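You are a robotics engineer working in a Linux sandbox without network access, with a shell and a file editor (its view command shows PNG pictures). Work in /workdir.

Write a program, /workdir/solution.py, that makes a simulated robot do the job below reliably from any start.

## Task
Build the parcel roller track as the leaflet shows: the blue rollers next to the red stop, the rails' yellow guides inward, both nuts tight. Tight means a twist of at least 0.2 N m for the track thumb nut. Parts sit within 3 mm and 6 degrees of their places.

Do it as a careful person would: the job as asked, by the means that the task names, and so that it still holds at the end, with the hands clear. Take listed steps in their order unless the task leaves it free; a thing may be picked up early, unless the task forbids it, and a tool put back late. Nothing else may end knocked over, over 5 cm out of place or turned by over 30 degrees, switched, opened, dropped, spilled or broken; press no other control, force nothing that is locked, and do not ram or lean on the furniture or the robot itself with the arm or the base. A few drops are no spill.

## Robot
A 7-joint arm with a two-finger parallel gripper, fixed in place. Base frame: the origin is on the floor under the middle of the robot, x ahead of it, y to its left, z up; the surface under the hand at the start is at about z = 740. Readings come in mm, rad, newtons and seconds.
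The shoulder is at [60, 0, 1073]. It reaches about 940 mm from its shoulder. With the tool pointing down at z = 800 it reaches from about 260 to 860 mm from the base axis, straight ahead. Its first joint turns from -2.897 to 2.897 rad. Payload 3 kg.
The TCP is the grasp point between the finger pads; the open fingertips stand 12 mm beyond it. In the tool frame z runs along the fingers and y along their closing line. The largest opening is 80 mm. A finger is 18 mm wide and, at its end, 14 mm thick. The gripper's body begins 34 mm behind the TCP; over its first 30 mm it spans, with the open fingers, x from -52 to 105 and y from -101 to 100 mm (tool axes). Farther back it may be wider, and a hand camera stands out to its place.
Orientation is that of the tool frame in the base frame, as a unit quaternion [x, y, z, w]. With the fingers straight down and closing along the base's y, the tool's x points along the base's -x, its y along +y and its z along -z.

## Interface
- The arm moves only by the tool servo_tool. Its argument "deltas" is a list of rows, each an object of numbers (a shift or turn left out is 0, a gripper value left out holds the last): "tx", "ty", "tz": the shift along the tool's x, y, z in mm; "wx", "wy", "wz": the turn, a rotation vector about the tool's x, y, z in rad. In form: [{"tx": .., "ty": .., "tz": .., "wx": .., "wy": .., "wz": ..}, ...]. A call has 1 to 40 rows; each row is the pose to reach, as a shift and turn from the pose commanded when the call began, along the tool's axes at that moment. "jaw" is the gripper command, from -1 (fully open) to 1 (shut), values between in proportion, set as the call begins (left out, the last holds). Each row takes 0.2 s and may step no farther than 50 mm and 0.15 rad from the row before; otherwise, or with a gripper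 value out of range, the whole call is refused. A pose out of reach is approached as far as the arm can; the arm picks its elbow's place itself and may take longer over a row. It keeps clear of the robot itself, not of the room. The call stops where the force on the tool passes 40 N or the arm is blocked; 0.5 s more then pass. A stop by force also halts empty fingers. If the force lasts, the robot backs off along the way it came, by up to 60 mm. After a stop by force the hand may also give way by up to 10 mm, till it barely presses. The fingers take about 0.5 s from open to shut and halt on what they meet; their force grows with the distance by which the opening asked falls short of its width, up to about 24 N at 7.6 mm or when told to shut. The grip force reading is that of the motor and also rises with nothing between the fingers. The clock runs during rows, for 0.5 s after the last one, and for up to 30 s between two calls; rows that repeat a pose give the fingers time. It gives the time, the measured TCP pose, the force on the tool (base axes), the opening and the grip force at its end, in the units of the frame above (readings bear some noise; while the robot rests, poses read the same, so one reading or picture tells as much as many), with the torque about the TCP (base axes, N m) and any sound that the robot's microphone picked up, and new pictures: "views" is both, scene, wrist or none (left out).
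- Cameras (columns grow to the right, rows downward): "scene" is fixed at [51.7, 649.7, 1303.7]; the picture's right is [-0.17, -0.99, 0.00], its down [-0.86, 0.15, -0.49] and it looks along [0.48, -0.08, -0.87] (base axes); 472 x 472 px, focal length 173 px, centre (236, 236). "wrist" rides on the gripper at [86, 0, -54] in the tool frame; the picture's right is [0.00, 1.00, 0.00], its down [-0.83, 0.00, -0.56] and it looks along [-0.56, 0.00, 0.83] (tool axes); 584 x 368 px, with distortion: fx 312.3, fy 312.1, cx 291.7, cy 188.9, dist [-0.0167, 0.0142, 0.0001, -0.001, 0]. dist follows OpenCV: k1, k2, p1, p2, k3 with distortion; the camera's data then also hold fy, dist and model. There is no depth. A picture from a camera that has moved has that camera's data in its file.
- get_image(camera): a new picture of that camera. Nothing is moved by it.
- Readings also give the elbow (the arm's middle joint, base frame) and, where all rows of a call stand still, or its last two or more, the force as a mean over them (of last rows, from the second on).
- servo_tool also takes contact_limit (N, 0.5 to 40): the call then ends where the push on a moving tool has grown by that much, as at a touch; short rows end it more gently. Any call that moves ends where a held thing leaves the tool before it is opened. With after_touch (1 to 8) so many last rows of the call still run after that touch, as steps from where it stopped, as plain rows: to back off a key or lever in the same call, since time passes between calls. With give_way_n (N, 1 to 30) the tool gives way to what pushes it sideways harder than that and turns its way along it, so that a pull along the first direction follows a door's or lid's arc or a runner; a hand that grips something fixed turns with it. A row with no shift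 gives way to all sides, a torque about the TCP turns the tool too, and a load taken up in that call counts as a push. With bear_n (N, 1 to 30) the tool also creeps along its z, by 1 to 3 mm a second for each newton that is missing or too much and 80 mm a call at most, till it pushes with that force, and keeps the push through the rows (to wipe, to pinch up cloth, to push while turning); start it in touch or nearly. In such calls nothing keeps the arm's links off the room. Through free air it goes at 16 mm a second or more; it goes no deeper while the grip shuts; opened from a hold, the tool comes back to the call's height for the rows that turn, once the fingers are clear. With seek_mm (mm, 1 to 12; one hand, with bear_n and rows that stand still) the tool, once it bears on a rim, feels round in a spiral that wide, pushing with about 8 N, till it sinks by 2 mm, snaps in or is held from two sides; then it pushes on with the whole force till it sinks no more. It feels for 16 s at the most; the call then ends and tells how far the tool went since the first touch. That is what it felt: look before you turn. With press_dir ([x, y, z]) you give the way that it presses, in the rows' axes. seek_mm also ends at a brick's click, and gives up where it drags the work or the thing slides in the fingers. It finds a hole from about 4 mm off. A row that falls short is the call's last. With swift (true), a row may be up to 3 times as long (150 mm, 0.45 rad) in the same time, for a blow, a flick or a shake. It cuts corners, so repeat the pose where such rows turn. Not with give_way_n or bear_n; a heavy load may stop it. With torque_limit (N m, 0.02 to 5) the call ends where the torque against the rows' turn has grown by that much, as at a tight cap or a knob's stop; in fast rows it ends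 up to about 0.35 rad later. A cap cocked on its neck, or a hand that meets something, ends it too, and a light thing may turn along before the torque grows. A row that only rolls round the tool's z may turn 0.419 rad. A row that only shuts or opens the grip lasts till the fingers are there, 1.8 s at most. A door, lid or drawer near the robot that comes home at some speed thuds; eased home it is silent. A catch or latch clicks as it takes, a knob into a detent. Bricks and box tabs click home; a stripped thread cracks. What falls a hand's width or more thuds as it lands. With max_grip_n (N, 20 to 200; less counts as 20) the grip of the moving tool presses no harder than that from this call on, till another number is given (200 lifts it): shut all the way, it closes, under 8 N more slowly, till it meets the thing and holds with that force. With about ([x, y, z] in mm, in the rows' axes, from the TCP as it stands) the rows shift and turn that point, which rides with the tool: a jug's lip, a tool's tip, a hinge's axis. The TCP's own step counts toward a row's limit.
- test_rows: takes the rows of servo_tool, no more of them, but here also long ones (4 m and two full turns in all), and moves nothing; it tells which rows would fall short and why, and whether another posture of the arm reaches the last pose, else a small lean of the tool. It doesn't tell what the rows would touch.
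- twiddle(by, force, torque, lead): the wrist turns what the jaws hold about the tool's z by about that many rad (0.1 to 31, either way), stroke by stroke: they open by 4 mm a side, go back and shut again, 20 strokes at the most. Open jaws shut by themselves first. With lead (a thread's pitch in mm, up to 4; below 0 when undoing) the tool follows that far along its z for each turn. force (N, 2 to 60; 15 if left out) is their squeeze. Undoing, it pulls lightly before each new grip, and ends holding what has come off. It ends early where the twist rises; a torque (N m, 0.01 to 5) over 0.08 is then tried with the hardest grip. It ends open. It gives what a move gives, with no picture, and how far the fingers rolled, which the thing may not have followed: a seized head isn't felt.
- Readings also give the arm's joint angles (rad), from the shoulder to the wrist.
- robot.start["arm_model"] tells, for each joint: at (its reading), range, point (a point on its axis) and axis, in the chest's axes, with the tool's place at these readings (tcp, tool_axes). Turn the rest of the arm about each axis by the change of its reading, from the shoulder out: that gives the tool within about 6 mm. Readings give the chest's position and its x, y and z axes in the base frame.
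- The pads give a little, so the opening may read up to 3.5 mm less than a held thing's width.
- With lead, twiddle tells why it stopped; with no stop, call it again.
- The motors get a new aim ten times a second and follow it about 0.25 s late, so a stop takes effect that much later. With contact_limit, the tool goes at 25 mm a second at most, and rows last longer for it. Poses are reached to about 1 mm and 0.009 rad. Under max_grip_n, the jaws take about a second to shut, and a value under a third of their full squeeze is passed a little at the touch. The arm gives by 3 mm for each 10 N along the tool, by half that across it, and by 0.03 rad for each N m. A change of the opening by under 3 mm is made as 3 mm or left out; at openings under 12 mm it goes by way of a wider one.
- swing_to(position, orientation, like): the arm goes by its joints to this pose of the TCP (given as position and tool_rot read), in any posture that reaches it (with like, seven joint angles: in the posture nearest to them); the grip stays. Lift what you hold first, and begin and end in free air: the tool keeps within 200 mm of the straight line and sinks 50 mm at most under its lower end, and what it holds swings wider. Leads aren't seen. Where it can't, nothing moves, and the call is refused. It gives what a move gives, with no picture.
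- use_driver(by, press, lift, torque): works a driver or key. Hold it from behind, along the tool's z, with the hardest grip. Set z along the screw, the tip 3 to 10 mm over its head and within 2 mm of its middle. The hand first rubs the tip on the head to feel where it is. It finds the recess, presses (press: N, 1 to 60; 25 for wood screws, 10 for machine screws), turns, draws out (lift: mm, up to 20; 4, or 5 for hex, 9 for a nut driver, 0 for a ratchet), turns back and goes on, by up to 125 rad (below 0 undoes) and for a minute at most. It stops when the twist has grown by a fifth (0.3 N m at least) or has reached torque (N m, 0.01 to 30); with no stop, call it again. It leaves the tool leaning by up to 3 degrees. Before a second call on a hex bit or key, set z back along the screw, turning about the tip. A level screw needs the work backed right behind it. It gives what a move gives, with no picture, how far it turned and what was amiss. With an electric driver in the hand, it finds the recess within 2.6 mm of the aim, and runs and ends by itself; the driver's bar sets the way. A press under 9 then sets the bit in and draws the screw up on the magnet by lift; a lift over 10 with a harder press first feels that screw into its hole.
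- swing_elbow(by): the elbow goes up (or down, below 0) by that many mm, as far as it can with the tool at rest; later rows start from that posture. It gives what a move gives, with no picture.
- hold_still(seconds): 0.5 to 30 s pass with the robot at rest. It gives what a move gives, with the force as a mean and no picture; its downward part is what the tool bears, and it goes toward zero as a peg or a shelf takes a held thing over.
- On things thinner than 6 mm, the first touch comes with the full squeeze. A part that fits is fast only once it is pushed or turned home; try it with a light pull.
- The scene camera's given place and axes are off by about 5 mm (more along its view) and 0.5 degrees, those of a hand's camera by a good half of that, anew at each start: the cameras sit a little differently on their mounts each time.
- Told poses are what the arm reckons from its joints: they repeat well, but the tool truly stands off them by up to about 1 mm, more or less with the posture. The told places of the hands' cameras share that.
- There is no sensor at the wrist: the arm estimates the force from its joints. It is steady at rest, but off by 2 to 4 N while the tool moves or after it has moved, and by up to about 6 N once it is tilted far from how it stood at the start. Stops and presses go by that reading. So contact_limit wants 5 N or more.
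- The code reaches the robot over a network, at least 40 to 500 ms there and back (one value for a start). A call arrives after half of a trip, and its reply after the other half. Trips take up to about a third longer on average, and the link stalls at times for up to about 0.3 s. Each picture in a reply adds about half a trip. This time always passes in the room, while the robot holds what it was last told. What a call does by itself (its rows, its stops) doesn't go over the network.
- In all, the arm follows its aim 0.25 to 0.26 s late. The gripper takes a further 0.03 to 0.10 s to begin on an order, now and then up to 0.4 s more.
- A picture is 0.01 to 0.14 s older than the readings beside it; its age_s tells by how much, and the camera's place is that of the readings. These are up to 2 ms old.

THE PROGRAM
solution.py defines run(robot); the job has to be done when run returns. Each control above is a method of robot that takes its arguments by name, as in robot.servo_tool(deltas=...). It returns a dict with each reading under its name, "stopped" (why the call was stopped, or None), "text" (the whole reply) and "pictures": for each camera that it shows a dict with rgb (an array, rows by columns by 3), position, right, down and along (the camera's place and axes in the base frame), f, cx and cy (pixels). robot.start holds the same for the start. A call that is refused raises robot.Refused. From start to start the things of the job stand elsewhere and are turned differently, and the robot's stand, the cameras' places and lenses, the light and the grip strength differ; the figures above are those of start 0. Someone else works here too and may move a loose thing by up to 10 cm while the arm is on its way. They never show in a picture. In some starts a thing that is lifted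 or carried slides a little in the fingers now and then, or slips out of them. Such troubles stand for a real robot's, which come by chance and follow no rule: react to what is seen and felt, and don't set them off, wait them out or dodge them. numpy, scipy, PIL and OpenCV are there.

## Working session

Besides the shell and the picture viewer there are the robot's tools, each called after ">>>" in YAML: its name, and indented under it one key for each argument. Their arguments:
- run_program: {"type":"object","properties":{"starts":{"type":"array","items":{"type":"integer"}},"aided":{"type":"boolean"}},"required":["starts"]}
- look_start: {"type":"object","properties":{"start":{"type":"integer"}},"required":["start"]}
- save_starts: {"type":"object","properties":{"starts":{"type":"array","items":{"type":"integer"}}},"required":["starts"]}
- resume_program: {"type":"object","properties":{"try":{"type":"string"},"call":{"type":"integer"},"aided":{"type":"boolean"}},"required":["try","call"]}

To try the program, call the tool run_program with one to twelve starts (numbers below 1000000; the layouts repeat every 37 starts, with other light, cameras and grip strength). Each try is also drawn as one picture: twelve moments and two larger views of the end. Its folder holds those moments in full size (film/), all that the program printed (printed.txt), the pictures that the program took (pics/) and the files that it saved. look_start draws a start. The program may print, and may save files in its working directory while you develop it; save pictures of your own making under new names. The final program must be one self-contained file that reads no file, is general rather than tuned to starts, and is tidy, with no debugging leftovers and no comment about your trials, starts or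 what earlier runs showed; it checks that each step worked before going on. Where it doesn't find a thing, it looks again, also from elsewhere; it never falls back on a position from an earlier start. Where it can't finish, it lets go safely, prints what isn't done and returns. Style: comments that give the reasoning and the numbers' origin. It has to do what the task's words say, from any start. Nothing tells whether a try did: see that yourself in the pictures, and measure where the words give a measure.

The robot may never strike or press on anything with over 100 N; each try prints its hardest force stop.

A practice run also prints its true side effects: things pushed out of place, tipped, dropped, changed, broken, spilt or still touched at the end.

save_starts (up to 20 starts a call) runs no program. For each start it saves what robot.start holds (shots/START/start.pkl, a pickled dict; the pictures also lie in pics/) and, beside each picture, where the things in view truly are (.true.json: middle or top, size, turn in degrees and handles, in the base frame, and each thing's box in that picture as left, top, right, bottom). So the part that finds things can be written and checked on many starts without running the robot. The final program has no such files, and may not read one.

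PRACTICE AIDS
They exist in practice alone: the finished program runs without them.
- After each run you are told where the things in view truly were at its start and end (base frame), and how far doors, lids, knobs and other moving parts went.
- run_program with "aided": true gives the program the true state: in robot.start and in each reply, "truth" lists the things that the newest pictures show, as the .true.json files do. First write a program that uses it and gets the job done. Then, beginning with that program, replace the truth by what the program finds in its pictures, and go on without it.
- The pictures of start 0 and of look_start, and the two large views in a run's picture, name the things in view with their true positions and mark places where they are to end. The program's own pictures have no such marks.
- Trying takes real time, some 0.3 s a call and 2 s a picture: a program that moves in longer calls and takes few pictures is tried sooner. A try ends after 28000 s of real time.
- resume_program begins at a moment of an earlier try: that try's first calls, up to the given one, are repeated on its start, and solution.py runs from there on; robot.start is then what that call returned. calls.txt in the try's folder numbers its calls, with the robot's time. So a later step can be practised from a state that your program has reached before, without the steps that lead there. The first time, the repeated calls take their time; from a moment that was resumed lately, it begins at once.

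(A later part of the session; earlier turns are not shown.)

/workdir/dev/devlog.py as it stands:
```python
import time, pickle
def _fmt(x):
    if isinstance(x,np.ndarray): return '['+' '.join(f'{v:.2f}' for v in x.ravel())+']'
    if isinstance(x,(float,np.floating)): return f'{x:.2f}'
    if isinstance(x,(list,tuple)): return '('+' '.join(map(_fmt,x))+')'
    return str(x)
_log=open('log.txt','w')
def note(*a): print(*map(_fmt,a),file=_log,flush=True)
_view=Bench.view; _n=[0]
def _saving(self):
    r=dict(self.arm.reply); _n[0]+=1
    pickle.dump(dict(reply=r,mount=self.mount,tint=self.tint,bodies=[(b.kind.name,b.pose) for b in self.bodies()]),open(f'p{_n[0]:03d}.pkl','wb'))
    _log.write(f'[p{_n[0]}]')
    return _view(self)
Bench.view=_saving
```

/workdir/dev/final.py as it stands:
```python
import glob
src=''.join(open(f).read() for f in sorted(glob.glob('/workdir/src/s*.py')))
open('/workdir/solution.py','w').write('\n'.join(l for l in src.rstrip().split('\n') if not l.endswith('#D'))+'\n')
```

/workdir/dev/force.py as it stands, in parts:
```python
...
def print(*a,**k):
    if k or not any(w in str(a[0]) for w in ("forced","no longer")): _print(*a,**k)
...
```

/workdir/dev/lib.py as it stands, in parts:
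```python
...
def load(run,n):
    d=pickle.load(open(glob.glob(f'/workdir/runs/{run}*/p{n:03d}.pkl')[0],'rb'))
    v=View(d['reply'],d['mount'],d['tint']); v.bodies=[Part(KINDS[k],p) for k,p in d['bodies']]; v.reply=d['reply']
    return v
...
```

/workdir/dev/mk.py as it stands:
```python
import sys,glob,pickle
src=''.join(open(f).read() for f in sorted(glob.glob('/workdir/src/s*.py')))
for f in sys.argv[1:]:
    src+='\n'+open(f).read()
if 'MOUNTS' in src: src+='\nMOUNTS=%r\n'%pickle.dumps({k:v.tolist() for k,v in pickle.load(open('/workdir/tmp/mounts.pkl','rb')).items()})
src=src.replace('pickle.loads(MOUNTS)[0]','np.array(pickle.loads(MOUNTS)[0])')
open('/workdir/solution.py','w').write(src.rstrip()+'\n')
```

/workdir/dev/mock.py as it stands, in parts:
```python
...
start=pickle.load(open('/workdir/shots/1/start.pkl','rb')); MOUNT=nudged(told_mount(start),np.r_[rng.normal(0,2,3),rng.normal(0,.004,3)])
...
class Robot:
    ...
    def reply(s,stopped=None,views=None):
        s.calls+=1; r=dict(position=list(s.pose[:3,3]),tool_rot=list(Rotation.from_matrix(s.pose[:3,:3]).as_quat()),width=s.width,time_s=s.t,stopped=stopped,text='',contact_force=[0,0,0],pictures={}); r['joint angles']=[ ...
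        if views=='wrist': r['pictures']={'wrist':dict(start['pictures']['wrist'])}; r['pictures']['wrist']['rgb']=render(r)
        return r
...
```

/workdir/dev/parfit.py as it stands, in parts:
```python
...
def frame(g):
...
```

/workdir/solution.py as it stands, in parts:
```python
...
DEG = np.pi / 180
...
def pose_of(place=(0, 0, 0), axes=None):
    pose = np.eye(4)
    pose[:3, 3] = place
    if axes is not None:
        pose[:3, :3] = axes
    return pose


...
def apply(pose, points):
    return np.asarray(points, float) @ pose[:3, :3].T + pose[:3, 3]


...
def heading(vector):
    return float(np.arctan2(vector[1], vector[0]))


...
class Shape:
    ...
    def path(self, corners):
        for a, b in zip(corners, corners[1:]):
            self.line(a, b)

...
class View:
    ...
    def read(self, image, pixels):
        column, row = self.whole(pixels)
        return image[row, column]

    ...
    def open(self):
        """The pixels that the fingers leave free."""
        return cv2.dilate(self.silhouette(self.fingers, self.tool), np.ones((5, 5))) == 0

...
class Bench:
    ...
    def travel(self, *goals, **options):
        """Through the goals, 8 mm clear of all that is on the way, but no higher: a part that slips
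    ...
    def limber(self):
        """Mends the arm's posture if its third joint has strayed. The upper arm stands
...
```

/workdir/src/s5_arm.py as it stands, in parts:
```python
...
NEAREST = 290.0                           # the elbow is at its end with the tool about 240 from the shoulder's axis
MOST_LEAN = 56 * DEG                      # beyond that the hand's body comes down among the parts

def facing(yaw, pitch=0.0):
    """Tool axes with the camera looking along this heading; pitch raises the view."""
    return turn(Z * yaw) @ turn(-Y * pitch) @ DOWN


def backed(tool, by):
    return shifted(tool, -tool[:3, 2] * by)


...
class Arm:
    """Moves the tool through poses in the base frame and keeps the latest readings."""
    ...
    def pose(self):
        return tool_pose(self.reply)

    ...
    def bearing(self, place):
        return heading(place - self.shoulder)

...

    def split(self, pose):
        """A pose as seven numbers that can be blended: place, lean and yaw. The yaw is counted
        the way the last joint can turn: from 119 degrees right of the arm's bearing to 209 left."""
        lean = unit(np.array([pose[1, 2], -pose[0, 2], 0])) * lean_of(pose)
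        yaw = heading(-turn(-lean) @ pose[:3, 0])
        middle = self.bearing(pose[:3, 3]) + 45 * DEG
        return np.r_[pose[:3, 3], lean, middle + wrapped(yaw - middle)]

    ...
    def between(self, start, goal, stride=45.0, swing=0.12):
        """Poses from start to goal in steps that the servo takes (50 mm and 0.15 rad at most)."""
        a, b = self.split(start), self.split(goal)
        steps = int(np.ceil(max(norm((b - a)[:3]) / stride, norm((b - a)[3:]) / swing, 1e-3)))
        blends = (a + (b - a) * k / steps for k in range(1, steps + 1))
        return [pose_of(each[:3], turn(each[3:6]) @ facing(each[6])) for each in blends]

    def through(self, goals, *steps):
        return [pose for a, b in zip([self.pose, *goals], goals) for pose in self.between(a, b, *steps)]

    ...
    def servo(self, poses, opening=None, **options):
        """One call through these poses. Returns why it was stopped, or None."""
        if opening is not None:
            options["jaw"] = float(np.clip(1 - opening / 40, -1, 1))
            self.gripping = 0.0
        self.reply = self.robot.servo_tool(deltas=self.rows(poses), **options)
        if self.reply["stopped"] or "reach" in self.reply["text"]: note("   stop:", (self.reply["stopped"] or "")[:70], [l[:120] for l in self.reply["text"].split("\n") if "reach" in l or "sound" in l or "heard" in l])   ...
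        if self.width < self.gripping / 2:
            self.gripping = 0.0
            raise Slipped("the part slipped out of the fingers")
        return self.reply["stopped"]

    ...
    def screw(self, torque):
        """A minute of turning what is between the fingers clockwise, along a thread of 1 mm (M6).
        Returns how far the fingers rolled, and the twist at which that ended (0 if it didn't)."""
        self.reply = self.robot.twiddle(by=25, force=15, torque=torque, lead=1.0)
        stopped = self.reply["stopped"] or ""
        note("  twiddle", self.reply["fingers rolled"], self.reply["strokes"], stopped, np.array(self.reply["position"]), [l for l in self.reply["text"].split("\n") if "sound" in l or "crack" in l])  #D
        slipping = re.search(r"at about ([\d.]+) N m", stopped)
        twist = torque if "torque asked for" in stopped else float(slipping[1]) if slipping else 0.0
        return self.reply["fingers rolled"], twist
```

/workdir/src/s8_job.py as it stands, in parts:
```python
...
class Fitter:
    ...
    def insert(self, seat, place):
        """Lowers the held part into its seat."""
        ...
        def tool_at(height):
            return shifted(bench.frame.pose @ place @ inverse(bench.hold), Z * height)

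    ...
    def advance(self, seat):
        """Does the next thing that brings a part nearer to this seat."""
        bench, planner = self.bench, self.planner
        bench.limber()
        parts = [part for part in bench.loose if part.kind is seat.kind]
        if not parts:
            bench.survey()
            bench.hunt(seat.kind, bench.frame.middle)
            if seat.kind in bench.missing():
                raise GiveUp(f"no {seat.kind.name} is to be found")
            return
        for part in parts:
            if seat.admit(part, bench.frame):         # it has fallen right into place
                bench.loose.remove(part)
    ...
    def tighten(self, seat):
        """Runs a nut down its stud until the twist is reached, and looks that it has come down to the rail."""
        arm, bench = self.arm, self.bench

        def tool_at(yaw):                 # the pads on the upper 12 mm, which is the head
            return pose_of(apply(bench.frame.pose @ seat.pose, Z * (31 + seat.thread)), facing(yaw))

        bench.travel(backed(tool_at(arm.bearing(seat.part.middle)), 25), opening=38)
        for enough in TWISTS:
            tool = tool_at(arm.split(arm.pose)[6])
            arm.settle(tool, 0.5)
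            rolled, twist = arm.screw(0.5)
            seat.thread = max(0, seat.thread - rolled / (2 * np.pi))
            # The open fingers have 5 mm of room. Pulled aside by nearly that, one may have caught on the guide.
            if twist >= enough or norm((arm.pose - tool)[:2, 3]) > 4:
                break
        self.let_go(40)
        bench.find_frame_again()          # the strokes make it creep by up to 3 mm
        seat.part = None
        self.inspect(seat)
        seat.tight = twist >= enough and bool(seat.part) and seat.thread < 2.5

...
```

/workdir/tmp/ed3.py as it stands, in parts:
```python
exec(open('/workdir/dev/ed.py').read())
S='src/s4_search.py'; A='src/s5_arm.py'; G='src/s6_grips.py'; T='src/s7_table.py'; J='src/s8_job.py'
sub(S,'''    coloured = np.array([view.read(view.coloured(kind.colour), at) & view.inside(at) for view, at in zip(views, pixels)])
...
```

>>> run_program:
  starts: [283881,649291,727251]

```text
start 283881: the program ran to its end; ended at 920 s after 351 calls; force stops 0; side effects: none; picture: runs/048_start283881/film.png
truly, at the start (base frame, mm): track frame middle [349.0, 577.0, 769.0], turned -37.0 degrees; bearing block middle [339.0, 282.0, 751.0], turned -40.0 degrees; bearing block middle [381.0, 252.0, 751.0], turned -23.0 degrees; bearing block middle [432.0, 235.0, 751.0], turned -15.0 degrees; bearing block middle [405.0, 349.0, 751.0], turned -75.0 degrees; bearing block middle [410.0, 284.0, 751.0], turned -57.0 degrees; bearing block middle [552.0, 302.0, 751.0], turned -73.0 degrees; bearing block middle [436.0, 391.0, 751.0], turned -43.0 degrees; bearing block middle [366.0, 320.0, 751.0], turned -54.0 degrees; bearing block middle [525.0, 266.0, 751.0], turned -71.0 degrees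; bearing block middle [463.0, 436.0, 751.0], turned -41.0 degrees; steel roller middle [124.0, 718.0, 759.0], turned 50.0 degrees; steel roller middle [160.0, 760.0, 759.0], turned 50.0 degrees; steel roller middle [233.0, 846.0, 759.0], turned 50.0 degrees; blue brake roller middle [88.0, 675.0, 759.0], turned 50.0 degrees; blue brake roller middle [196.0, 803.0, 759.0], turned 50.0 degrees
truly, at the end (base frame, mm): track frame middle [350.0, 577.0, 769.0], turned -37.0 degrees; bearing block middle [311.0, 526.0, 771.0], turned -37.0 degrees; bearing block middle [351.0, 496.0, 771.0], turned -37.0 degrees; bearing block middle [271.0, 556.0, 771.0], turned -37.0 degrees; bearing block middle [468.0, 568.0, 771.0], turned -37.0 degrees; bearing block middle [391.0, 466.0, 771.0], turned -37.0 degrees; bearing block middle [232.0, 586.0, 771.0], turned -37.0 degrees; steel roller middle [351.0, 578.0, 777.0], turned -37.0 degrees; steel roller middle [311.0, 608.0, 777.0], turned -37.0 degrees; steel roller middle [270.0, 637.0, 777.0], turned 143.0 degrees; blue brake roller middle [390.0, 548.0, 777.0], turned -37.0 degrees; blue brake roller middle [428.0, 516.0, 777.0], turned -37.0 degrees; guide rail middle [394.0, 635.0, 793.0], turned -37.0 degrees; guide rail middle [307.0, 519.0, 793.0], turned 143.0 degrees; red end stop middle [453.0, 500.0, 777.0], turned -37.0 degrees; track thumb nut middle [301.0, 513.0, 805.0], turned -47.0 degrees
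near nut: the arm fell short of a pose
near nut: the arm fell short of a pose
near nut: the arm fell short of a pose
near nut: the arm fell short of a pose
near nut: the arm fell short of a pose
near nut: the arm fell short of a pose
near nut: the arm fell short of a pose
near nut: the arm fell short of a pose
near nut: the arm fell short of a pose
near nut: the arm fell short of a pose
near nut: the arm fell short of a pose
near nut: the arm fell short of a pose
near nut: the arm fell short of a pose
near nut: the arm fell short of a pose
Stopping: near nut: too many tries
Not done: near nut

start 649291: the program ran to its end; ended at 1059 s after 317 calls; force stops 0; side effects: none; picture: runs/048_start649291/film.png
truly, at the start (base frame, mm): track frame middle [339.0, 615.0, 769.0], turned -47.0 degrees; bearing block middle [288.0, 324.0, 751.0], turned -50.0 degrees; bearing block middle [360.0, 214.0, 751.0], turned -40.0 degrees; bearing block middle [328.0, 290.0, 751.0], turned -72.0 degrees; bearing block middle [395.0, 342.0, 751.0], turned -51.0 degrees; bearing block middle [419.0, 273.0, 751.0], turned -45.0 degrees; bearing block middle [442.0, 238.0, 751.0], turned -42.0 degrees; bearing block middle [513.0, 456.0, 751.0], turned -14.0 degrees; bearing block middle [416.0, 394.0, 751.0], turned -47.0 degrees; bearing block middle [487.0, 352.0, 751.0], turned -78.0 degrees; bearing block middle [467.0, 386.0, 751.0], turned -34.0 degrees; steel roller middle [76.0, 691.0, 759.0], turned 58.0 degrees; steel roller middle [105.0, 738.0, 759.0], turned 58.0 degrees; steel roller middle [165.0, 833.0, 759.0], turned 58.0 degrees; blue brake roller middle [46.0, 643.0, 759.0], turned 58.0 degrees; blue brake roller middle [135.0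, 786.0, 759.0], turned 58.0 degrees
truly, at the end (base frame, mm): track frame middle [339.0, 615.0, 769.0], turned -47.0 degrees; bearing block middle [352.0, 696.0, 771.0], turned -47.0 degrees; bearing block middle [386.0, 659.0, 771.0], turned -47.0 degrees; bearing block middle [318.0, 732.0, 771.0], turned -47.0 degrees; bearing block middle [420.0, 622.0, 771.0], turned -48.0 degrees; steel roller middle [340.0, 616.0, 777.0], turned -47.0 degrees; steel roller middle [306.0, 652.0, 777.0], turned -47.0 degrees; steel roller middle [271.0, 689.0, 777.0], turned -47.0 degrees; blue brake roller middle [373.0, 579.0, 777.0], turned -47.0 degrees; blue brake roller middle [407.0, 542.0, 777.0], turned -47.0 degrees; guide rail middle [285.0, 567.0, 793.0], turned 133.0 degrees; guide rail middle [391.0, 665.0, 793.0], turned -47.0 degrees; red end stop middle [427.0, 521.0, 777.0], turned 133.0 degrees; track thumb nut middle [280.0, 561.0, 802.0], turned -31.0 degrees; track thumb nut middle [398.0, 670.0, 802.0], turned -59.0 degrees; ribbed board middle [104.0, 737.0, 745.0], turned -32.0 degrees
block at -50 in the far wall: things are no longer where they were
The track is built and both nuts are tight.

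start 727251: the program ran to its end; ended at 991 s after 353 calls; force stops 0; side effects: none; picture: runs/048_start727251/film.png
truly, at the start (base frame, mm): track frame middle [677.0, 177.0, 769.0], turned -76.0 degrees; bearing block middle [463.0, -44.0, 751.0], turned -70.0 degrees; bearing block middle [425.0, -59.0, 751.0], turned -112.0 degrees; bearing block middle [407.0, 104.0, 751.0], turned -95.0 degrees; bearing block middle [470.0, -118.0, 751.0], turned -82.0 degrees; bearing block middle [502.0, -75.0, 751.0], turned -101.0 degrees; bearing block middle [509.0, -7.0, 751.0], turned -99.0 degrees; bearing block middle [664.0, -34.0, 751.0], turned -116.0 degrees; bearing block middle [582.0, -81.0, 751.0], turned -72.0 degrees; bearing block middle [635.0, -74.0, 751.0], turned -99.0 degrees; steel roller middle [598.0, 482.0, 759.0], turned 2.0 degrees; steel roller middle [654.0, 484.0, 759.0], turned 2.0 degrees; steel roller middle [766.0, 488.0, 759.0], turned 2.0 degrees; blue brake roller middle [542.0, 480.0, 759.0], turned 2.0 degrees; blue brake roller middle [710.0, 486.0, 759.0], turned 2.0 degrees; guide rail middle [451.0, 150.0, 751.0], turned -90.0 degrees
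truly, at the end (base frame, mm): track frame middle [677.0, 177.0, 769.0], turned -76.0 degrees; bearing block middle [591.0, 258.0, 771.0], turned -76.0 degrees; steel roller middle [677.0, 177.0, 777.0], turned -76.0 degrees; steel roller middle [665.0, 226.0, 777.0], turned -76.0 degrees; steel roller middle [653.0, 273.0, 777.0], turned 104.0 degrees; blue brake roller middle [689.0, 129.0, 777.0], turned -76.0 degrees; blue brake roller middle [702.0, 80.0, 777.0], turned -76.0 degrees; guide rail middle [607.0, 160.0, 793.0], turned 104.0 degrees; guide rail middle [748.0, 195.0, 793.0], turned -76.0 degrees; red end stop middle [709.0, 51.0, 777.0], turned 104.0 degrees; track thumb nut middle [599.0, 158.0, 805.0], turned 29.0 degrees; track leaflet middle [955.0, 153.0, 873.0], turned -89.0 degrees; ribbed board middle [655.0, 484.0, 745.0], turned -88.0 degrees
near nut: the arm fell short of a pose
near nut: the arm fell short of a pose
near nut: the arm fell short of a pose
near nut: the arm fell short of a pose
near nut: the arm fell short of a pose
near nut: the arm fell short of a pose
near nut: the arm fell short of a pose
near nut: the arm fell short of a pose
near nut: the arm fell short of a pose
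near nut: the arm fell short of a pose
near nut: the arm fell short of a pose
near nut: the arm fell short of a pose
near nut: the arm fell short of a pose
near nut: the arm fell short of a pose
Stopping: near nut: too many tries
Not done: near nut
```

```bash
cd /workdir && cp dev/final_v1.py solution.py; for d in $(ls -d runs/048_*); do echo == $d; awk '/^far nut/{f=1} f' $d/log.txt | grep -E "nut [0-9]|twiddle|off seat|TROUBLE|hunt|frame again" | sed 's/\[p[0-9]*\]//g' | cut -c1-130; grep -c blocked $d/log.txt; done
```

```text
== runs/048_start283881
far nut 528.50 77
  off seat [-0.78 0.83 5.28] 0.82
  twiddle 17.80 7  [397.60 642.60 817.80] ()
  frame again 0.64 [-0.64 0.34 0.00] 0.03
  off seat [-0.59 0.56 2.00] 0.34
  twiddle 14.66 6 the grip shut on nothing [394.60 637.30 815.80] ()
  frame again 0.70 [0.60 1.26 0.00] 0.09
  off seat [-0.89 0.57 -0.57] 0.75
  twiddle 5.95 5 it turns too hard, or the strokes slip, at about 0.47 N m [397.90 642.30 819.30] ()
  frame again 0.64 [-0.54 0.01 0.00] 0.04
  off seat [-0.67 0.34 -1.13] 0.98
near nut 793.50 82
  off seat [-0.54 0.33 4.89] 0.19
  twiddle 18.15 7  [300.50 514.60 817.80] ()
  frame again 0.56 [1.12 -0.49 0.00] 0.07
  off seat [-0.73 -0.76 -0.92] 1.17
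  TROUBLE the arm fell short of a pose
  TROUBLE the arm fell short of a pose
  TROUBLE the arm fell short of a pose
  TROUBLE the arm fell short of a pose
  TROUBLE the arm fell short of a pose
  TROUBLE the arm fell short of a pose
  TROUBLE the arm fell short of a pose
  TROUBLE the arm fell short of a pose
  TROUBLE the arm fell short of a pose
  TROUBLE the arm fell short of a pose
  TROUBLE the arm fell short of a pose
  TROUBLE the arm fell short of a pose
  TROUBLE the arm fell short of a pose
  TROUBLE the arm fell short of a pose
0
== runs/048_start649291
far nut 562.10 74
  off seat [1.19 0.61 6.52] 0.56
  twiddle 17.63 7  [397.80 669.10 820.30] ()
  frame again 0.60 [1.44 1.35 0.00] 0.24
  off seat [-0.78 -0.55 3.05] 0.72
  twiddle 17.63 7  [397.60 669.60 817.40] ()
  frame again 0.48 [-0.70 -0.78 0.00] 0.24
  off seat [-0.63 -0.64 0.39] 0.39
  twiddle 2.88 5 it turns too hard, or the strokes slip, at about 0.43 N m [397.70 669.30 816.90] ()
  frame again 0.65 [-1.08 0.13 0.00] 0.13
  off seat [0.58 -0.79 0.26] 0.43
near nut 814.60 81
  off seat [-0.05 -0.19 6.39] 0.60
  twiddle 17.98 7  [279.70 561.70 820.10] ()
  frame again 0.53 [-0.06 -0.11 0.00] 0.14
  off seat [-0.39 -0.01 2.85] 0.80
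  twiddle 17.98 7  [280.70 560.80 817.70] ()
  twiddle 3.65 5 the twist at the wrist rose to the torque asked for [280.60 560.90 817.50] ()
  frame again 0.61 [-0.51 -0.30 0.00] 0.05
  off seat [0.57 0.32 0.29] 0.26
1
== runs/048_start727251
far nut 595.30 74
  off seat [0.23 -0.27 5.82] 0.76
  twiddle 17.80 7  [755.10 196.50 818.30] ()
  frame again 0.71 [0.26 -0.19 0.00] 0.00
  off seat [-0.40 0.10 2.29] 0.35
  twiddle 17.24 8  [755.30 196.80 815.90] ()
  twiddle 5.53 5 the twist at the wrist rose to the torque asked for [755.00 196.90 817.90] ()
  frame again 0.60 [-0.10 0.38 0.00] 0.04
  off seat [-0.06 -0.41 -0.68] 0.98
near nut 853.30 78
  off seat [-0.33 0.15 5.64] 0.56
  twiddle 18.15 7  [600.10 158.80 819.00] ()
  frame again 0.31 [0.01 -0.41 0.00] 0.11
  off seat [0.35 -0.88 1.36] 0.60
  TROUBLE the arm fell short of a pose
  TROUBLE the arm fell short of a pose
  TROUBLE the arm fell short of a pose
  TROUBLE the arm fell short of a pose
  TROUBLE the arm fell short of a pose
  TROUBLE the arm fell short of a pose
  TROUBLE the arm fell short of a pose
  TROUBLE the arm fell short of a pose
  TROUBLE the arm fell short of a pose
  TROUBLE the arm fell short of a pose
  TROUBLE the arm fell short of a pose
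  TROUBLE the arm fell short of a pose
  TROUBLE the arm fell short of a pose
  TROUBLE the arm fell short of a pose
1
```

```bash
cd /workdir && for s in 283881 727251; do d=runs/048_start$s; echo == $d; awk '/^near nut/{f=1} f' $d/log.txt | sed -n '7,22p' | cut -c1-220; tail -32 $d/calls.txt | tr '\n' ';' | sed 's/servo_tool//g'; echo; done; sed -n '/def view_from/,/def find_frame(/p' src/s7_table.py; sed -n '/def relief/,/def free_spots/p' src/s7_table.py
```

```text
== runs/048_start283881
  press 0.56 [2.60 1.80 2.90]
  down [0.40 1.55 -1.44] [2.60 1.80 2.90]
[p93][p94]  inspect 0.81 ((0.76 1.35 0.03 1.00) (0.86 1.35 0.05 1.00))
  off seat [-0.54 0.33 4.89] 0.19
  twiddle 18.15 7  [300.50 514.60 817.80] ()
   stop:  (out of reach, approached as far as the arm can: row 6 (row 6: joint 7 at its end (1 is at the shoulder); short by 1.0 mm)
   SHORT [312.42 553.59 924.58] [9.22 35.99 53.98] 131.15 [2.35 1.40 -1.50 2.01 1.43 1.46 2.07]
[p95]   stop:  (out of reach, approached as far as the arm can: row 3 (row 3: joint 7 at its end (1 is at the shoulder); short by 5.0 mm)
   SHORT [284.32 480.14 1033.00] [-17.58 -37.96 156.70] 163.23 [2.36 1.50 -1.57 2.00 1.50 1.57 2.08]
   stop:  (out of reach, approached as far as the arm can: row 3 (row 3: joint 7 at its end (1 is at the shoulder); short by 3.0 mm)
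   SHORT [359.58 534.21 924.58] [57.58 16.01 46.38] 158.53 [2.36 1.50 -1.57 2.00 1.50 1.57 2.08]
[p96]  frame again 0.56 [1.12 -0.49 0.00] 0.07
[p97]   stop:  (out of reach, approached as far as the arm can: row 3 (row 3: joint 7 at its end (1 is at the shoulder); short by 6.0 mm)
   SHORT [284.31 480.14 1033.00] [-17.99 -38.16 149.40] 163.23 [2.36 1.49 -1.58 2.00 1.49 1.57 2.08]
   stop:  (out of reach, approached as far as the arm can: row 3 (row 3: joint 7 at its end (1 is at the shoulder); short by 0.0 mm)
   SHORT [303.24 511.46 878.64] [0.94 -6.74 -5.06] 118.54 [2.36 1.58 -1.62 2.00 1.54 1.64 2.07]
320 814.6 s ;321 816.0 s ;322 817.2 s ;323 821.6 s ;324 825.8 s ;325 826.6 s ;326 888.6 s twiddle;327 889.4 s ;328 890.4 s ;329 893.0 s ;330 894.8 s ;331 896.0 s ;332 897.2 s ;333 898.2 s ;334 899.6 s ;335 900.8 s ;336 901.8 s ;337 903.4 s ;338 904.6 s ;339 905.8 s ;340 907.0 s ;341 908.2 s ;342 909.4 s ;343 910.6 s ;344 911.7 s ;345 912.9 s ;346 914.1 s ;347 915.3 s ;348 916.5 s ;349 917.7 s ;350 918.9 s ;351 919.9 s ;
== runs/048_start727251
  press 1.68 [2.00 -0.90 2.70]
  down [-0.03 0.18 -0.32] [3.00 -0.30 -1.10]
[p88][p89]  inspect 0.82 ((0.80 1.35 0.05 1.00) (0.83 1.35 0.02 1.00))
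  off seat [-0.33 0.15 5.64] 0.56
  twiddle 18.15 7  [600.10 158.80 819.00] ()
   stop:  (out of reach, approached as far as the arm can: row 6 (row 6: joint 2, 7 at its end (1 is at the shoulder); short by 2.0)
   SHORT [630.70 191.02 925.19] [28.60 29.82 53.29] 133.16 [1.53 1.72 -1.66 2.04 1.66 1.73 2.07]
[p90]   stop:  (out of reach, approached as far as the arm can: row 3 (row 3: joint 7 at its end (1 is at the shoulder); short by 5.0 mm)
   SHORT [568.15 150.51 1033.10] [-33.65 -10.39 155.20] 163.99 [1.54 1.59 -1.61 2.04 1.57 1.62 2.08]
   stop:  (out of reach, approached as far as the arm can: row 3 (row 3: joint 2, 7 at its end (1 is at the shoulder); short by 3.0)
   SHORT [648.85 138.31 925.19] [47.05 -20.49 45.69] 156.67 [1.53 1.71 -1.67 2.05 1.65 1.74 2.07]
[p91]  frame again 0.31 [0.01 -0.41 0.00] 0.11
[p92]   stop:  (out of reach, approached as far as the arm can: row 3 (row 3: joint 7 at its end (1 is at the shoulder); short by 5.0 mm)
   SHORT [568.55 149.14 1033.10] [-33.15 -9.96 148.20] 163.73 [1.54 1.63 -1.64 2.04 1.58 1.67 2.07]
   stop:  (out of reach, approached as far as the arm can: row 3 (row 3: joint 7 at its end (1 is at the shoulder); short by 0.0 mm)
   SHORT [599.85 152.17 879.31] [-1.95 -6.83 -5.59] 108.48 [1.54 1.63 -1.64 2.04 1.59 1.67 2.07]
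322 878.4 s ;323 879.6 s ;324 880.8 s ;325 885.8 s ;326 890.5 s ;327 891.5 s ;328 953.4 s twiddle;329 954.5 s ;330 955.7 s ;331 958.3 s ;332 959.5 s ;333 961.1 s ;334 962.6 s ;335 964.0 s ;336 965.8 s ;337 967.2 s ;338 968.6 s ;339 970.5 s ;340 972.0 s ;341 973.4 s ;342 974.8 s ;343 976.5 s ;344 977.9 s ;345 979.4 s ;346 980.8 s ;347 982.2 s ;348 983.7 s ;349 985.1 s ;350 986.5 s ;351 988.0 s ;352 989.5 s ;353 990.7 s ;
    def view_from(self, tool):
        jaws = {} if self.held else {"opening": 80}
        self.limber()
        try:
            self.travel(tool, picture=True, **jaws)
        except Slipped:
            raise
        except Trouble:                   # a picture from a little short of there does as well
            self.arm.go(self.arm.pose, picture=True, **jaws)
        return self.view()

    def look(self, target, distance, aside=0.0, pitch=0.0):
        """A picture centred on a place, from the robot's side of it or so far round to the left."""
        arm, obstacles = self.arm, self.obstacles()
        axes = facing(arm.bearing(target) + aside * DEG, pitch * DEG)
        camera = axes @ self.mount[:3, :]
        tool = pose_of(target - camera[:, 2] * distance - camera[:, 3], axes)
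        for _ in range(10):
            reach = norm((tool[:3, 3] - arm.shoulder)[:2])
            if arm.strain(tool) < 6 and room(shifted(tool, -Z * 10), 80, obstacles) > 10 and reach > NEAREST:
                break
            tool = shifted(tool, level(arm.bearing(target)) * (30 if reach < 400 else -30))
        return self.view_from(tool)

    def find_frame(self):
    def relief(self, *but):
        """A map of how high they reach."""
        heights, points = np.full(GRID.shape[:2], TABLE), self.obstacles(*but)
        np.maximum.at(heights, cells(points), points[:, 2])
        return heights

    def free_spots(self, part):
```

View /workdir/runs/048_start727251/film.png

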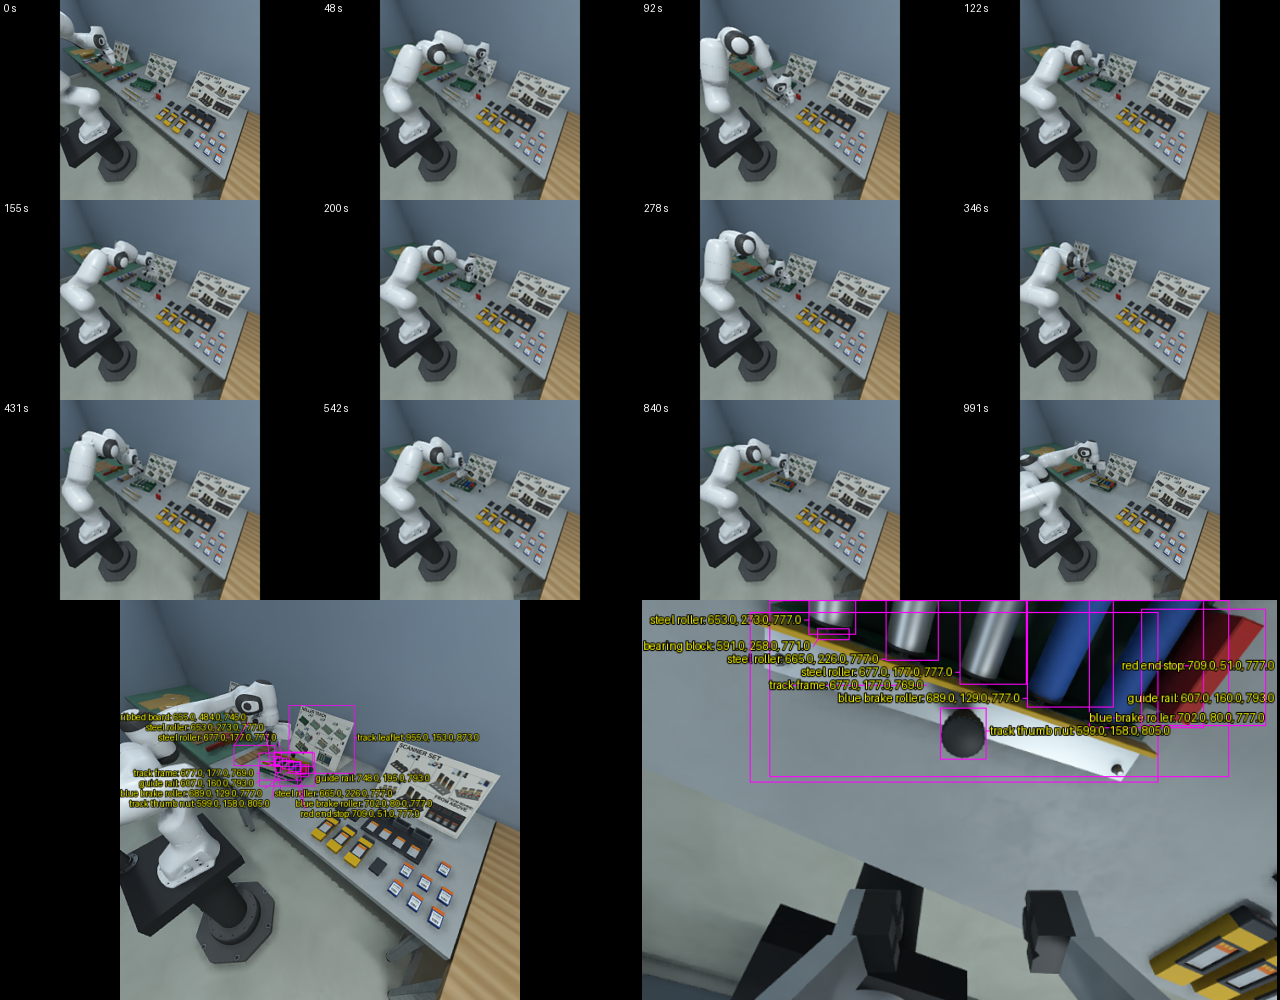

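```bash
cd /workdir && python - <<'E'
def edit(p,pairs):
    s=open(p).read()
    for a,b in pairs:
        assert s.count(a)==1,a
        s=s.replace(a,b)
    open(p,'w').write(s)
edit('src/s5_arm.py',[
("""    def split(self, pose):
        \"\"\"A pose as seven numbers that can be blended: place, lean and yaw. The yaw is counted
        the way the last joint can turn: from 119 degrees right of the arm's bearing to 209 left.\"\"\"
""","""    def split(self, pose, middle=MID_YAW):
        \"\"\"A pose as seven numbers that can be blended: place, lean and yaw. The yaw is
        counted within half a turn of this middle, which is reckoned from the arm's bearing.\"\"\"
"""),
("""        middle = self.bearing(pose[:3, 3]) + 45 * DEG
""","""        middle = middle + self.bearing(pose[:3, 3])
"""),
("""        a, b = self.split(start), self.split(goal)
""","""        # With the elbow's help, turning a nut may leave the hand beyond the last joint's range.
        # That joint's reading tells on which side, and so which way leads back.
        wound = self.split(self.pose, -self.reply["joint angles"][6])[6] - self.bearing(self.pose[:3, 3])
        middle = np.clip(MID_YAW, wound - 160 * DEG, wound + 160 * DEG)
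        a, b = self.split(start, middle), self.split(goal, middle)
"""),
("""MOST_LEAN = 56 * DEG ""","""MID_YAW = 45 * DEG                        # the last joint turns from 119 degrees right of the arm's bearing to 209 left
MOST_LEAN = 56 * DEG """),
])
edit('src/s8_job.py',[
("""        def tool_at(yaw):                 # the pads on the upper 12 mm, which is the head
            return pose_of(apply(bench.frame.pose @ seat.pose, Z * (31 + seat.thread)), facing(yaw))
""","""        def tool_at(yaw):                 # the fingertips level with the head's underside, 3 mm over the guide
            return pose_of(apply(bench.frame.pose @ seat.pose, Z * (32.5 + seat.thread)), facing(yaw))
"""),
("""        bench.travel(backed(tool_at(arm.bearing(seat.part.middle)), 25), opening=38)
""","""        bench.limber()
        bench.travel(backed(tool_at(arm.bearing(seat.part.middle)), 25), opening=38)
"""),
])
s=open('src/s5_arm.py').read()
s=s.replace('np.array(self.reply["position"]), [l for l in self.reply["text"].split("\\n") if "sound"','np.array(self.reply["position"]), "J", np.array(self.reply["joint angles"]), (self.split(self.pose, -self.reply["joint angles"][6])[6] - self.bearing(self.pose[:3, 3])) / DEG, [l for l in self.reply["text"].split("\\n") if "sound"')
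open('src/s5_arm.py','w').write(s)
E
grep -n "joint angles" dev/mock.py | cut -c1-200; grep -n "split(" src/*.py | grep -v '"\\n"' | cut -c1-150
cp dev/final_v1.py /tmp/keep_v1.py; python dev/final.py; awk 'length>120' solution.py; cp solution.py dev/cand_v2.py
python - <<'E'
# the way back from the stuck posture, and from the planned ends of the range
import sys,pickle,glob,numpy as np
sys.path.insert(0,'/workdir/dev'); import cand_v2 as S
class R: pass
st=pickle.load(open(sorted(glob.glob('/workdir/shots/*/start.pkl'))[0],'rb'))
from scipy.spatial.transform import Rotation
for rel,j7,goal in [(-137,2.07,0),(-197,2.07,0),(-134.9,2.07,-135.1),(228,-3.6,0),(-100,1.75,195),(195,-3.4,-100),(0,0,170)]:
    r=R(); r.start=dict(st); a=S.Arm(r); p=np.array([400,500,860.]); b=a.bearing(p)
    r.start.update({'position':p,'tool_rot':Rotation.from_matrix(S.facing(b+np.radians(rel))).as_quat(),'joint angles':[0]*6+[j7]})
    way=a.through(a.through([S.pose_of(p+[0,0,40],S.facing(b+np.radians(goal)))],25),30)
    y=np.unwrap([S.heading(-q[:3,0]) for q in [a.pose]+way]); print(rel,goal,'turn',round(np.degrees(y[-1]-y[0])),'total',round(np.degrees(abs(np.diff(y)).sum())))
E
python dev/mk.py dev/devlog.py && sed -i 's/norm((arm.pose - tool)\[:2, 3\]) > 4:/seat.thread > 0 or norm((arm.pose - tool)[:2, 3]) > 4:/' solution.py && grep -c "seat.thread > 0 or" solution.py
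```

```text
88:        s.calls+=1; r=dict(position=list(s.pose[:3,3]),tool_rot=list(Rotation.from_matrix(s.pose[:3,:3]).as_quat()),width=s.width,time_s=s.t,stopped=stopped,text='',contact_force=[0,0,0],pictures={
src/s5_arm.py:63:    def split(self, pose, middle=MID_YAW):
src/s5_arm.py:87:        yaw = (self.split(pose)[6] - self.bearing(pose[:3, 3])) / DEG
src/s5_arm.py:97:        wound = self.split(self.pose, -self.reply["joint angles"][6])[6] - self.bearing(self.pose[:3, 3])
src/s5_arm.py:99:        a, b = self.split(start, middle), self.split(goal, middle)
src/s8_job.py:74:                note(f"  plan cost {cost:.2f}", self.bench.local(part.middle), "->", self.bench.local(target[:3, 3]), "width", grip.w
src/s8_job.py:382:            tool = tool_at(arm.split(arm.pose)[6])
-137 0 turn 137 total 137
-197 0 turn 197 total 197
-134.9 -135.1 turn 0 total 0
228 0 turn -228 total 228
-100 195 turn 295 total 295
195 -100 turn -295 total 295
0 170 turn 170 total 170
1
```

>>> run_program:
  starts: [283881,727251,35,2]

```text
start 283881: the program ran to its end; ended at 1012 s after 374 calls; force stops 1, the hardest at 40 N; side effects: none; picture: runs/049_start283881/film.png
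truly, at the start (base frame, mm): track frame middle [349.0, 577.0, 769.0], turned -37.0 degrees; bearing block middle [339.0, 282.0, 751.0], turned -40.0 degrees; bearing block middle [381.0, 252.0, 751.0], turned -23.0 degrees; bearing block middle [432.0, 235.0, 751.0], turned -15.0 degrees; bearing block middle [405.0, 349.0, 751.0], turned -75.0 degrees; bearing block middle [410.0, 284.0, 751.0], turned -57.0 degrees; bearing block middle [552.0, 302.0, 751.0], turned -73.0 degrees; bearing block middle [436.0, 391.0, 751.0], turned -43.0 degrees; bearing block middle [366.0, 320.0, 751.0], turned -54.0 degrees; bearing block middle [525.0, 266.0, 751.0], turned -71.0 degrees; bearing block middle [463.0, 436.0, 751.0], turned -41.0 degrees; steel roller middle [124.0, 718.0, 759.0], turned 50.0 degrees; steel roller middle [160.0, 760.0, 759.0], turned 50.0 degrees; steel roller middle [233.0, 846.0, 759.0], turned 50.0 degrees; blue brake roller middle [88.0, 675.0, 759.0], turned 50.0 degrees; blue brake roller middle [196.0, 803.0, 759.0], turned 50.0 degrees
truly, at the end (base frame, mm): track frame middle [347.0, 575.0, 769.0], turned -37.0 degrees; bearing block middle [346.0, 656.0, 771.0], turned -37.0 degrees; bearing block middle [426.0, 597.0, 771.0], turned -37.0 degrees; bearing block middle [385.0, 627.0, 771.0], turned -37.0 degrees; bearing block middle [306.0, 687.0, 771.0], turned -37.0 degrees; steel roller middle [347.0, 576.0, 777.0], turned -37.0 degrees; steel roller middle [307.0, 606.0, 777.0], turned -37.0 degrees; steel roller middle [267.0, 636.0, 777.0], turned 143.0 degrees; blue brake roller middle [387.0, 546.0, 777.0], turned -37.0 degrees; guide rail middle [390.0, 633.0, 793.0], turned -37.0 degrees; guide rail middle [305.0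, 518.0, 793.0], turned 143.0 degrees; red end stop middle [451.0, 498.0, 777.0], turned -37.0 degrees; track thumb nut middle [299.0, 511.0, 802.0], turned -108.0 degrees; track thumb nut middle [395.0, 639.0, 802.0], turned -45.0 degrees; ribbed board middle [162.0, 761.0, 745.0], turned -40.0 degrees; track leaflet middle [578.0, 739.0, 873.0], turned -35.0 degrees
The track is built and both nuts are tight.

start 727251: the program ran to its end; ended at 1094 s after 346 calls; force stops 0; side effects: none; picture: runs/049_start727251/film.png
truly, at the start (base frame, mm): track frame middle [677.0, 177.0, 769.0], turned -76.0 degrees; bearing block middle [463.0, -44.0, 751.0], turned -70.0 degrees; bearing block middle [425.0, -59.0, 751.0], turned -112.0 degrees; bearing block middle [407.0, 104.0, 751.0], turned -95.0 degrees; bearing block middle [470.0, -118.0, 751.0], turned -82.0 degrees; bearing block middle [502.0, -75.0, 751.0], turned -101.0 degrees; bearing block middle [509.0, -7.0, 751.0], turned -99.0 degrees; bearing block middle [664.0, -34.0, 751.0], turned -116.0 degrees; bearing block middle [582.0, -81.0, 751.0], turned -72.0 degrees; bearing block middle [635.0, -74.0, 751.0], turned -99.0 degrees; steel roller middle [598.0, 482.0, 759.0], turned 2.0 degrees; steel roller middle [654.0, 484.0, 759.0], turned 2.0 degrees; steel roller middle [766.0, 488.0, 759.0], turned 2.0 degrees; blue brake roller middle [542.0, 480.0, 759.0], turned 2.0 degrees; blue brake roller middle [710.0, 486.0, 759.0], turned 2.0 degrees; guide rail middle [451.0, 150.0, 751.0], turned -90.0 degrees
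truly, at the end (base frame, mm): track frame middle [677.0, 177.0, 769.0], turned -76.0 degrees; bearing block middle [751.0, 144.0, 771.0], turned -76.0 degrees; bearing block middle [739.0, 193.0, 771.0], turned -76.0 degrees; bearing block middle [727.0, 241.0, 771.0], turned -76.0 degrees; bearing block middle [715.0, 289.0, 771.0], turned -76.0 degrees; steel roller middle [677.0, 177.0, 777.0], turned -76.0 degrees; steel roller middle [665.0, 226.0, 777.0], turned -76.0 degrees; steel roller middle [653.0, 274.0, 777.0], turned 104.0 degrees; blue brake roller middle [689.0, 129.0, 777.0], turned -76.0 degrees; blue brake roller middle [701.0, 80.0, 777.0], turned -76.0 degrees; guide rail middle [608.0, 160.0, 793.0], turned 104.0 degrees; guide rail middle [746.0, 195.0, 793.0], turned -76.0 degrees; red end stop middle [708.0, 51.0, 777.0], turned 104.0 degrees; track thumb nut middle [599.0, 158.0, 802.0], turned -58.0 degrees; track thumb nut middle [755.0, 196.0, 802.0], turned -137.0 degrees; track leaflet middle [955.0, 153.0, 873.0], turned -89.0 degrees
The track is built and both nuts are tight.

start 35: the program ran to its end; ended at 1028 s after 346 calls; force stops 0; side effects: none; picture: runs/049_start35/film.png
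truly, at the start (base frame, mm): track frame middle [697.0, 182.0, 769.0], turned -92.0 degrees; bearing block middle [467.0, -34.0, 751.0], turned -102.0 degrees; bearing block middle [472.0, 26.0, 751.0], turned -75.0 degrees; bearing block middle [452.0, -152.0, 751.0], turned -69.0 degrees; bearing block middle [610.0, -113.0, 751.0], turned -99.0 degrees; bearing block middle [625.0, -220.0, 751.0], turned -64.0 degrees; bearing block middle [519.0, -48.0, 751.0], turned -123.0 degrees; bearing block middle [558.0, -130.0, 751.0], turned -125.0 degrees; bearing block middle [522.0, 23.0, 751.0], turned -113.0 degrees; steel roller middle [505.0, 454.0, 759.0], turned 11.0 degrees; steel roller middle [560.0, 466.0, 759.0], turned 11.0 degrees; steel roller middle [670.0, 488.0, 759.0], turned 11.0 degrees; blue brake roller middle [450.0, 443.0, 759.0], turned 11.0 degrees; blue brake roller middle [615.0, 477.0, 759.0], turned 11.0 degrees; guide rail middle [419.0, 135.0, 751.0], turned -90.0 degrees; guide rail middle [524.0, 193.0, 751.0], turned -90.0 degrees
truly, at the end (base frame, mm): track frame middle [696.0, 182.0, 769.0], turned -92.0 degrees; bearing block middle [762.0, 230.0, 771.0], turned -92.0 degrees; bearing block middle [760.0, 180.0, 771.0], turned -92.0 degrees; bearing block middle [758.0, 130.0, 771.0], turned -92.0 degrees; bearing block middle [763.0, 279.0, 771.0], turned -92.0 degrees; steel roller middle [696.0, 182.0, 777.0], turned -92.0 degrees; steel roller middle [698.0, 232.0, 777.0], turned -92.0 degrees; steel roller middle [700.0, 282.0, 777.0], turned -92.0 degrees; blue brake roller middle [694.0, 133.0, 777.0], turned -92.0 degrees; guide rail middle [624.0, 185.0, 793.0], turned 88.0 degrees; guide rail middle [767.0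, 180.0, 793.0], turned -92.0 degrees; red end stop middle [692.0, 52.0, 777.0], turned 88.0 degrees; track thumb nut middle [776.0, 179.0, 802.0], turned -137.0 degrees; track thumb nut middle [616.0, 185.0, 802.0], turned -152.0 degrees; track leaflet middle [920.0, 254.0, 873.0], turned -95.0 degrees; ribbed board middle [561.0, 466.0, 745.0], turned -78.0 degrees
block at 100 in the far wall: things are no longer where they were
block at 100 in the far wall: things are no longer where they were
The track is built and both nuts are tight.

start 2: the program ran to its end; ended at 1157 s after 355 calls; force stops 0; side effects: none; picture: runs/049_start2/film.png
truly, at the start (base frame, mm): track frame middle [384.0, 609.0, 769.0], turned -42.0 degrees; bearing block middle [366.0, 309.0, 751.0], turned -51.0 degrees; bearing block middle [307.0, 348.0, 751.0], turned -58.0 degrees; bearing block middle [544.0, 267.0, 751.0], turned -71.0 degrees; bearing block middle [360.0, 391.0, 751.0], turned -45.0 degrees; bearing block middle [401.0, 330.0, 751.0], turned -43.0 degrees; bearing block middle [425.0, 301.0, 751.0], turned -49.0 degrees; bearing block middle [519.0, 459.0, 751.0], turned -70.0 degrees; bearing block middle [432.0, 349.0, 751.0], turned -80.0 degrees; bearing block middle [560.0, 375.0, 751.0], turned -53.0 degrees; bearing block middle [517.0, 405.0, 751.0], turned -54.0 degrees; steel roller middle [33.0, 677.0, 759.0], turned 56.0 degrees; steel roller middle [64.0, 724.0, 759.0], turned 56.0 degrees; steel roller middle [127.0, 816.0, 759.0], turned 56.0 degrees; blue brake roller middle [1.0, 631.0, 759.0], turned 56.0 degrees; blue brake roller middle [96.0, 770.0, 759.0], turned 56.0 degrees
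truly, at the end (base frame, mm): track frame middle [383.0, 607.0, 769.0], turned -43.0 degrees; bearing block middle [353.0, 722.0, 771.0], turned -43.0 degrees; bearing block middle [462.0, 620.0, 771.0], turned -43.0 degrees; bearing block middle [426.0, 654.0, 771.0], turned -43.0 degrees; bearing block middle [389.0, 688.0, 771.0], turned -45.0 degrees; steel roller middle [346.0, 642.0, 777.0], turned -43.0 degrees; steel roller middle [384.0, 607.0, 777.0], turned -43.0 degrees; steel roller middle [310.0, 675.0, 777.0], turned -43.0 degrees; blue brake roller middle [419.0, 573.0, 777.0], turned -43.0 degrees; blue brake roller middle [456.0, 540.0, 777.0], turned -43.0 degrees; guide rail middle [334.0, 555.0, 793.0], turned 137.0 degrees; guide rail middle [431.0, 660.0, 793.0], turned -43.0 degrees; red end stop middle [478.0, 519.0, 777.0], turned 138.0 degrees; track thumb nut middle [328.0, 548.0, 802.0], turned -32.0 degrees; track thumb nut middle [437.0, 666.0, 802.0], turned -60.0 degrees; track leaflet middle [613.0, 698.0, 873.0], turned -45.0 degrees
steel roller at 0: the part slipped out of the fingers
The track is built and both nuts are tight.
```

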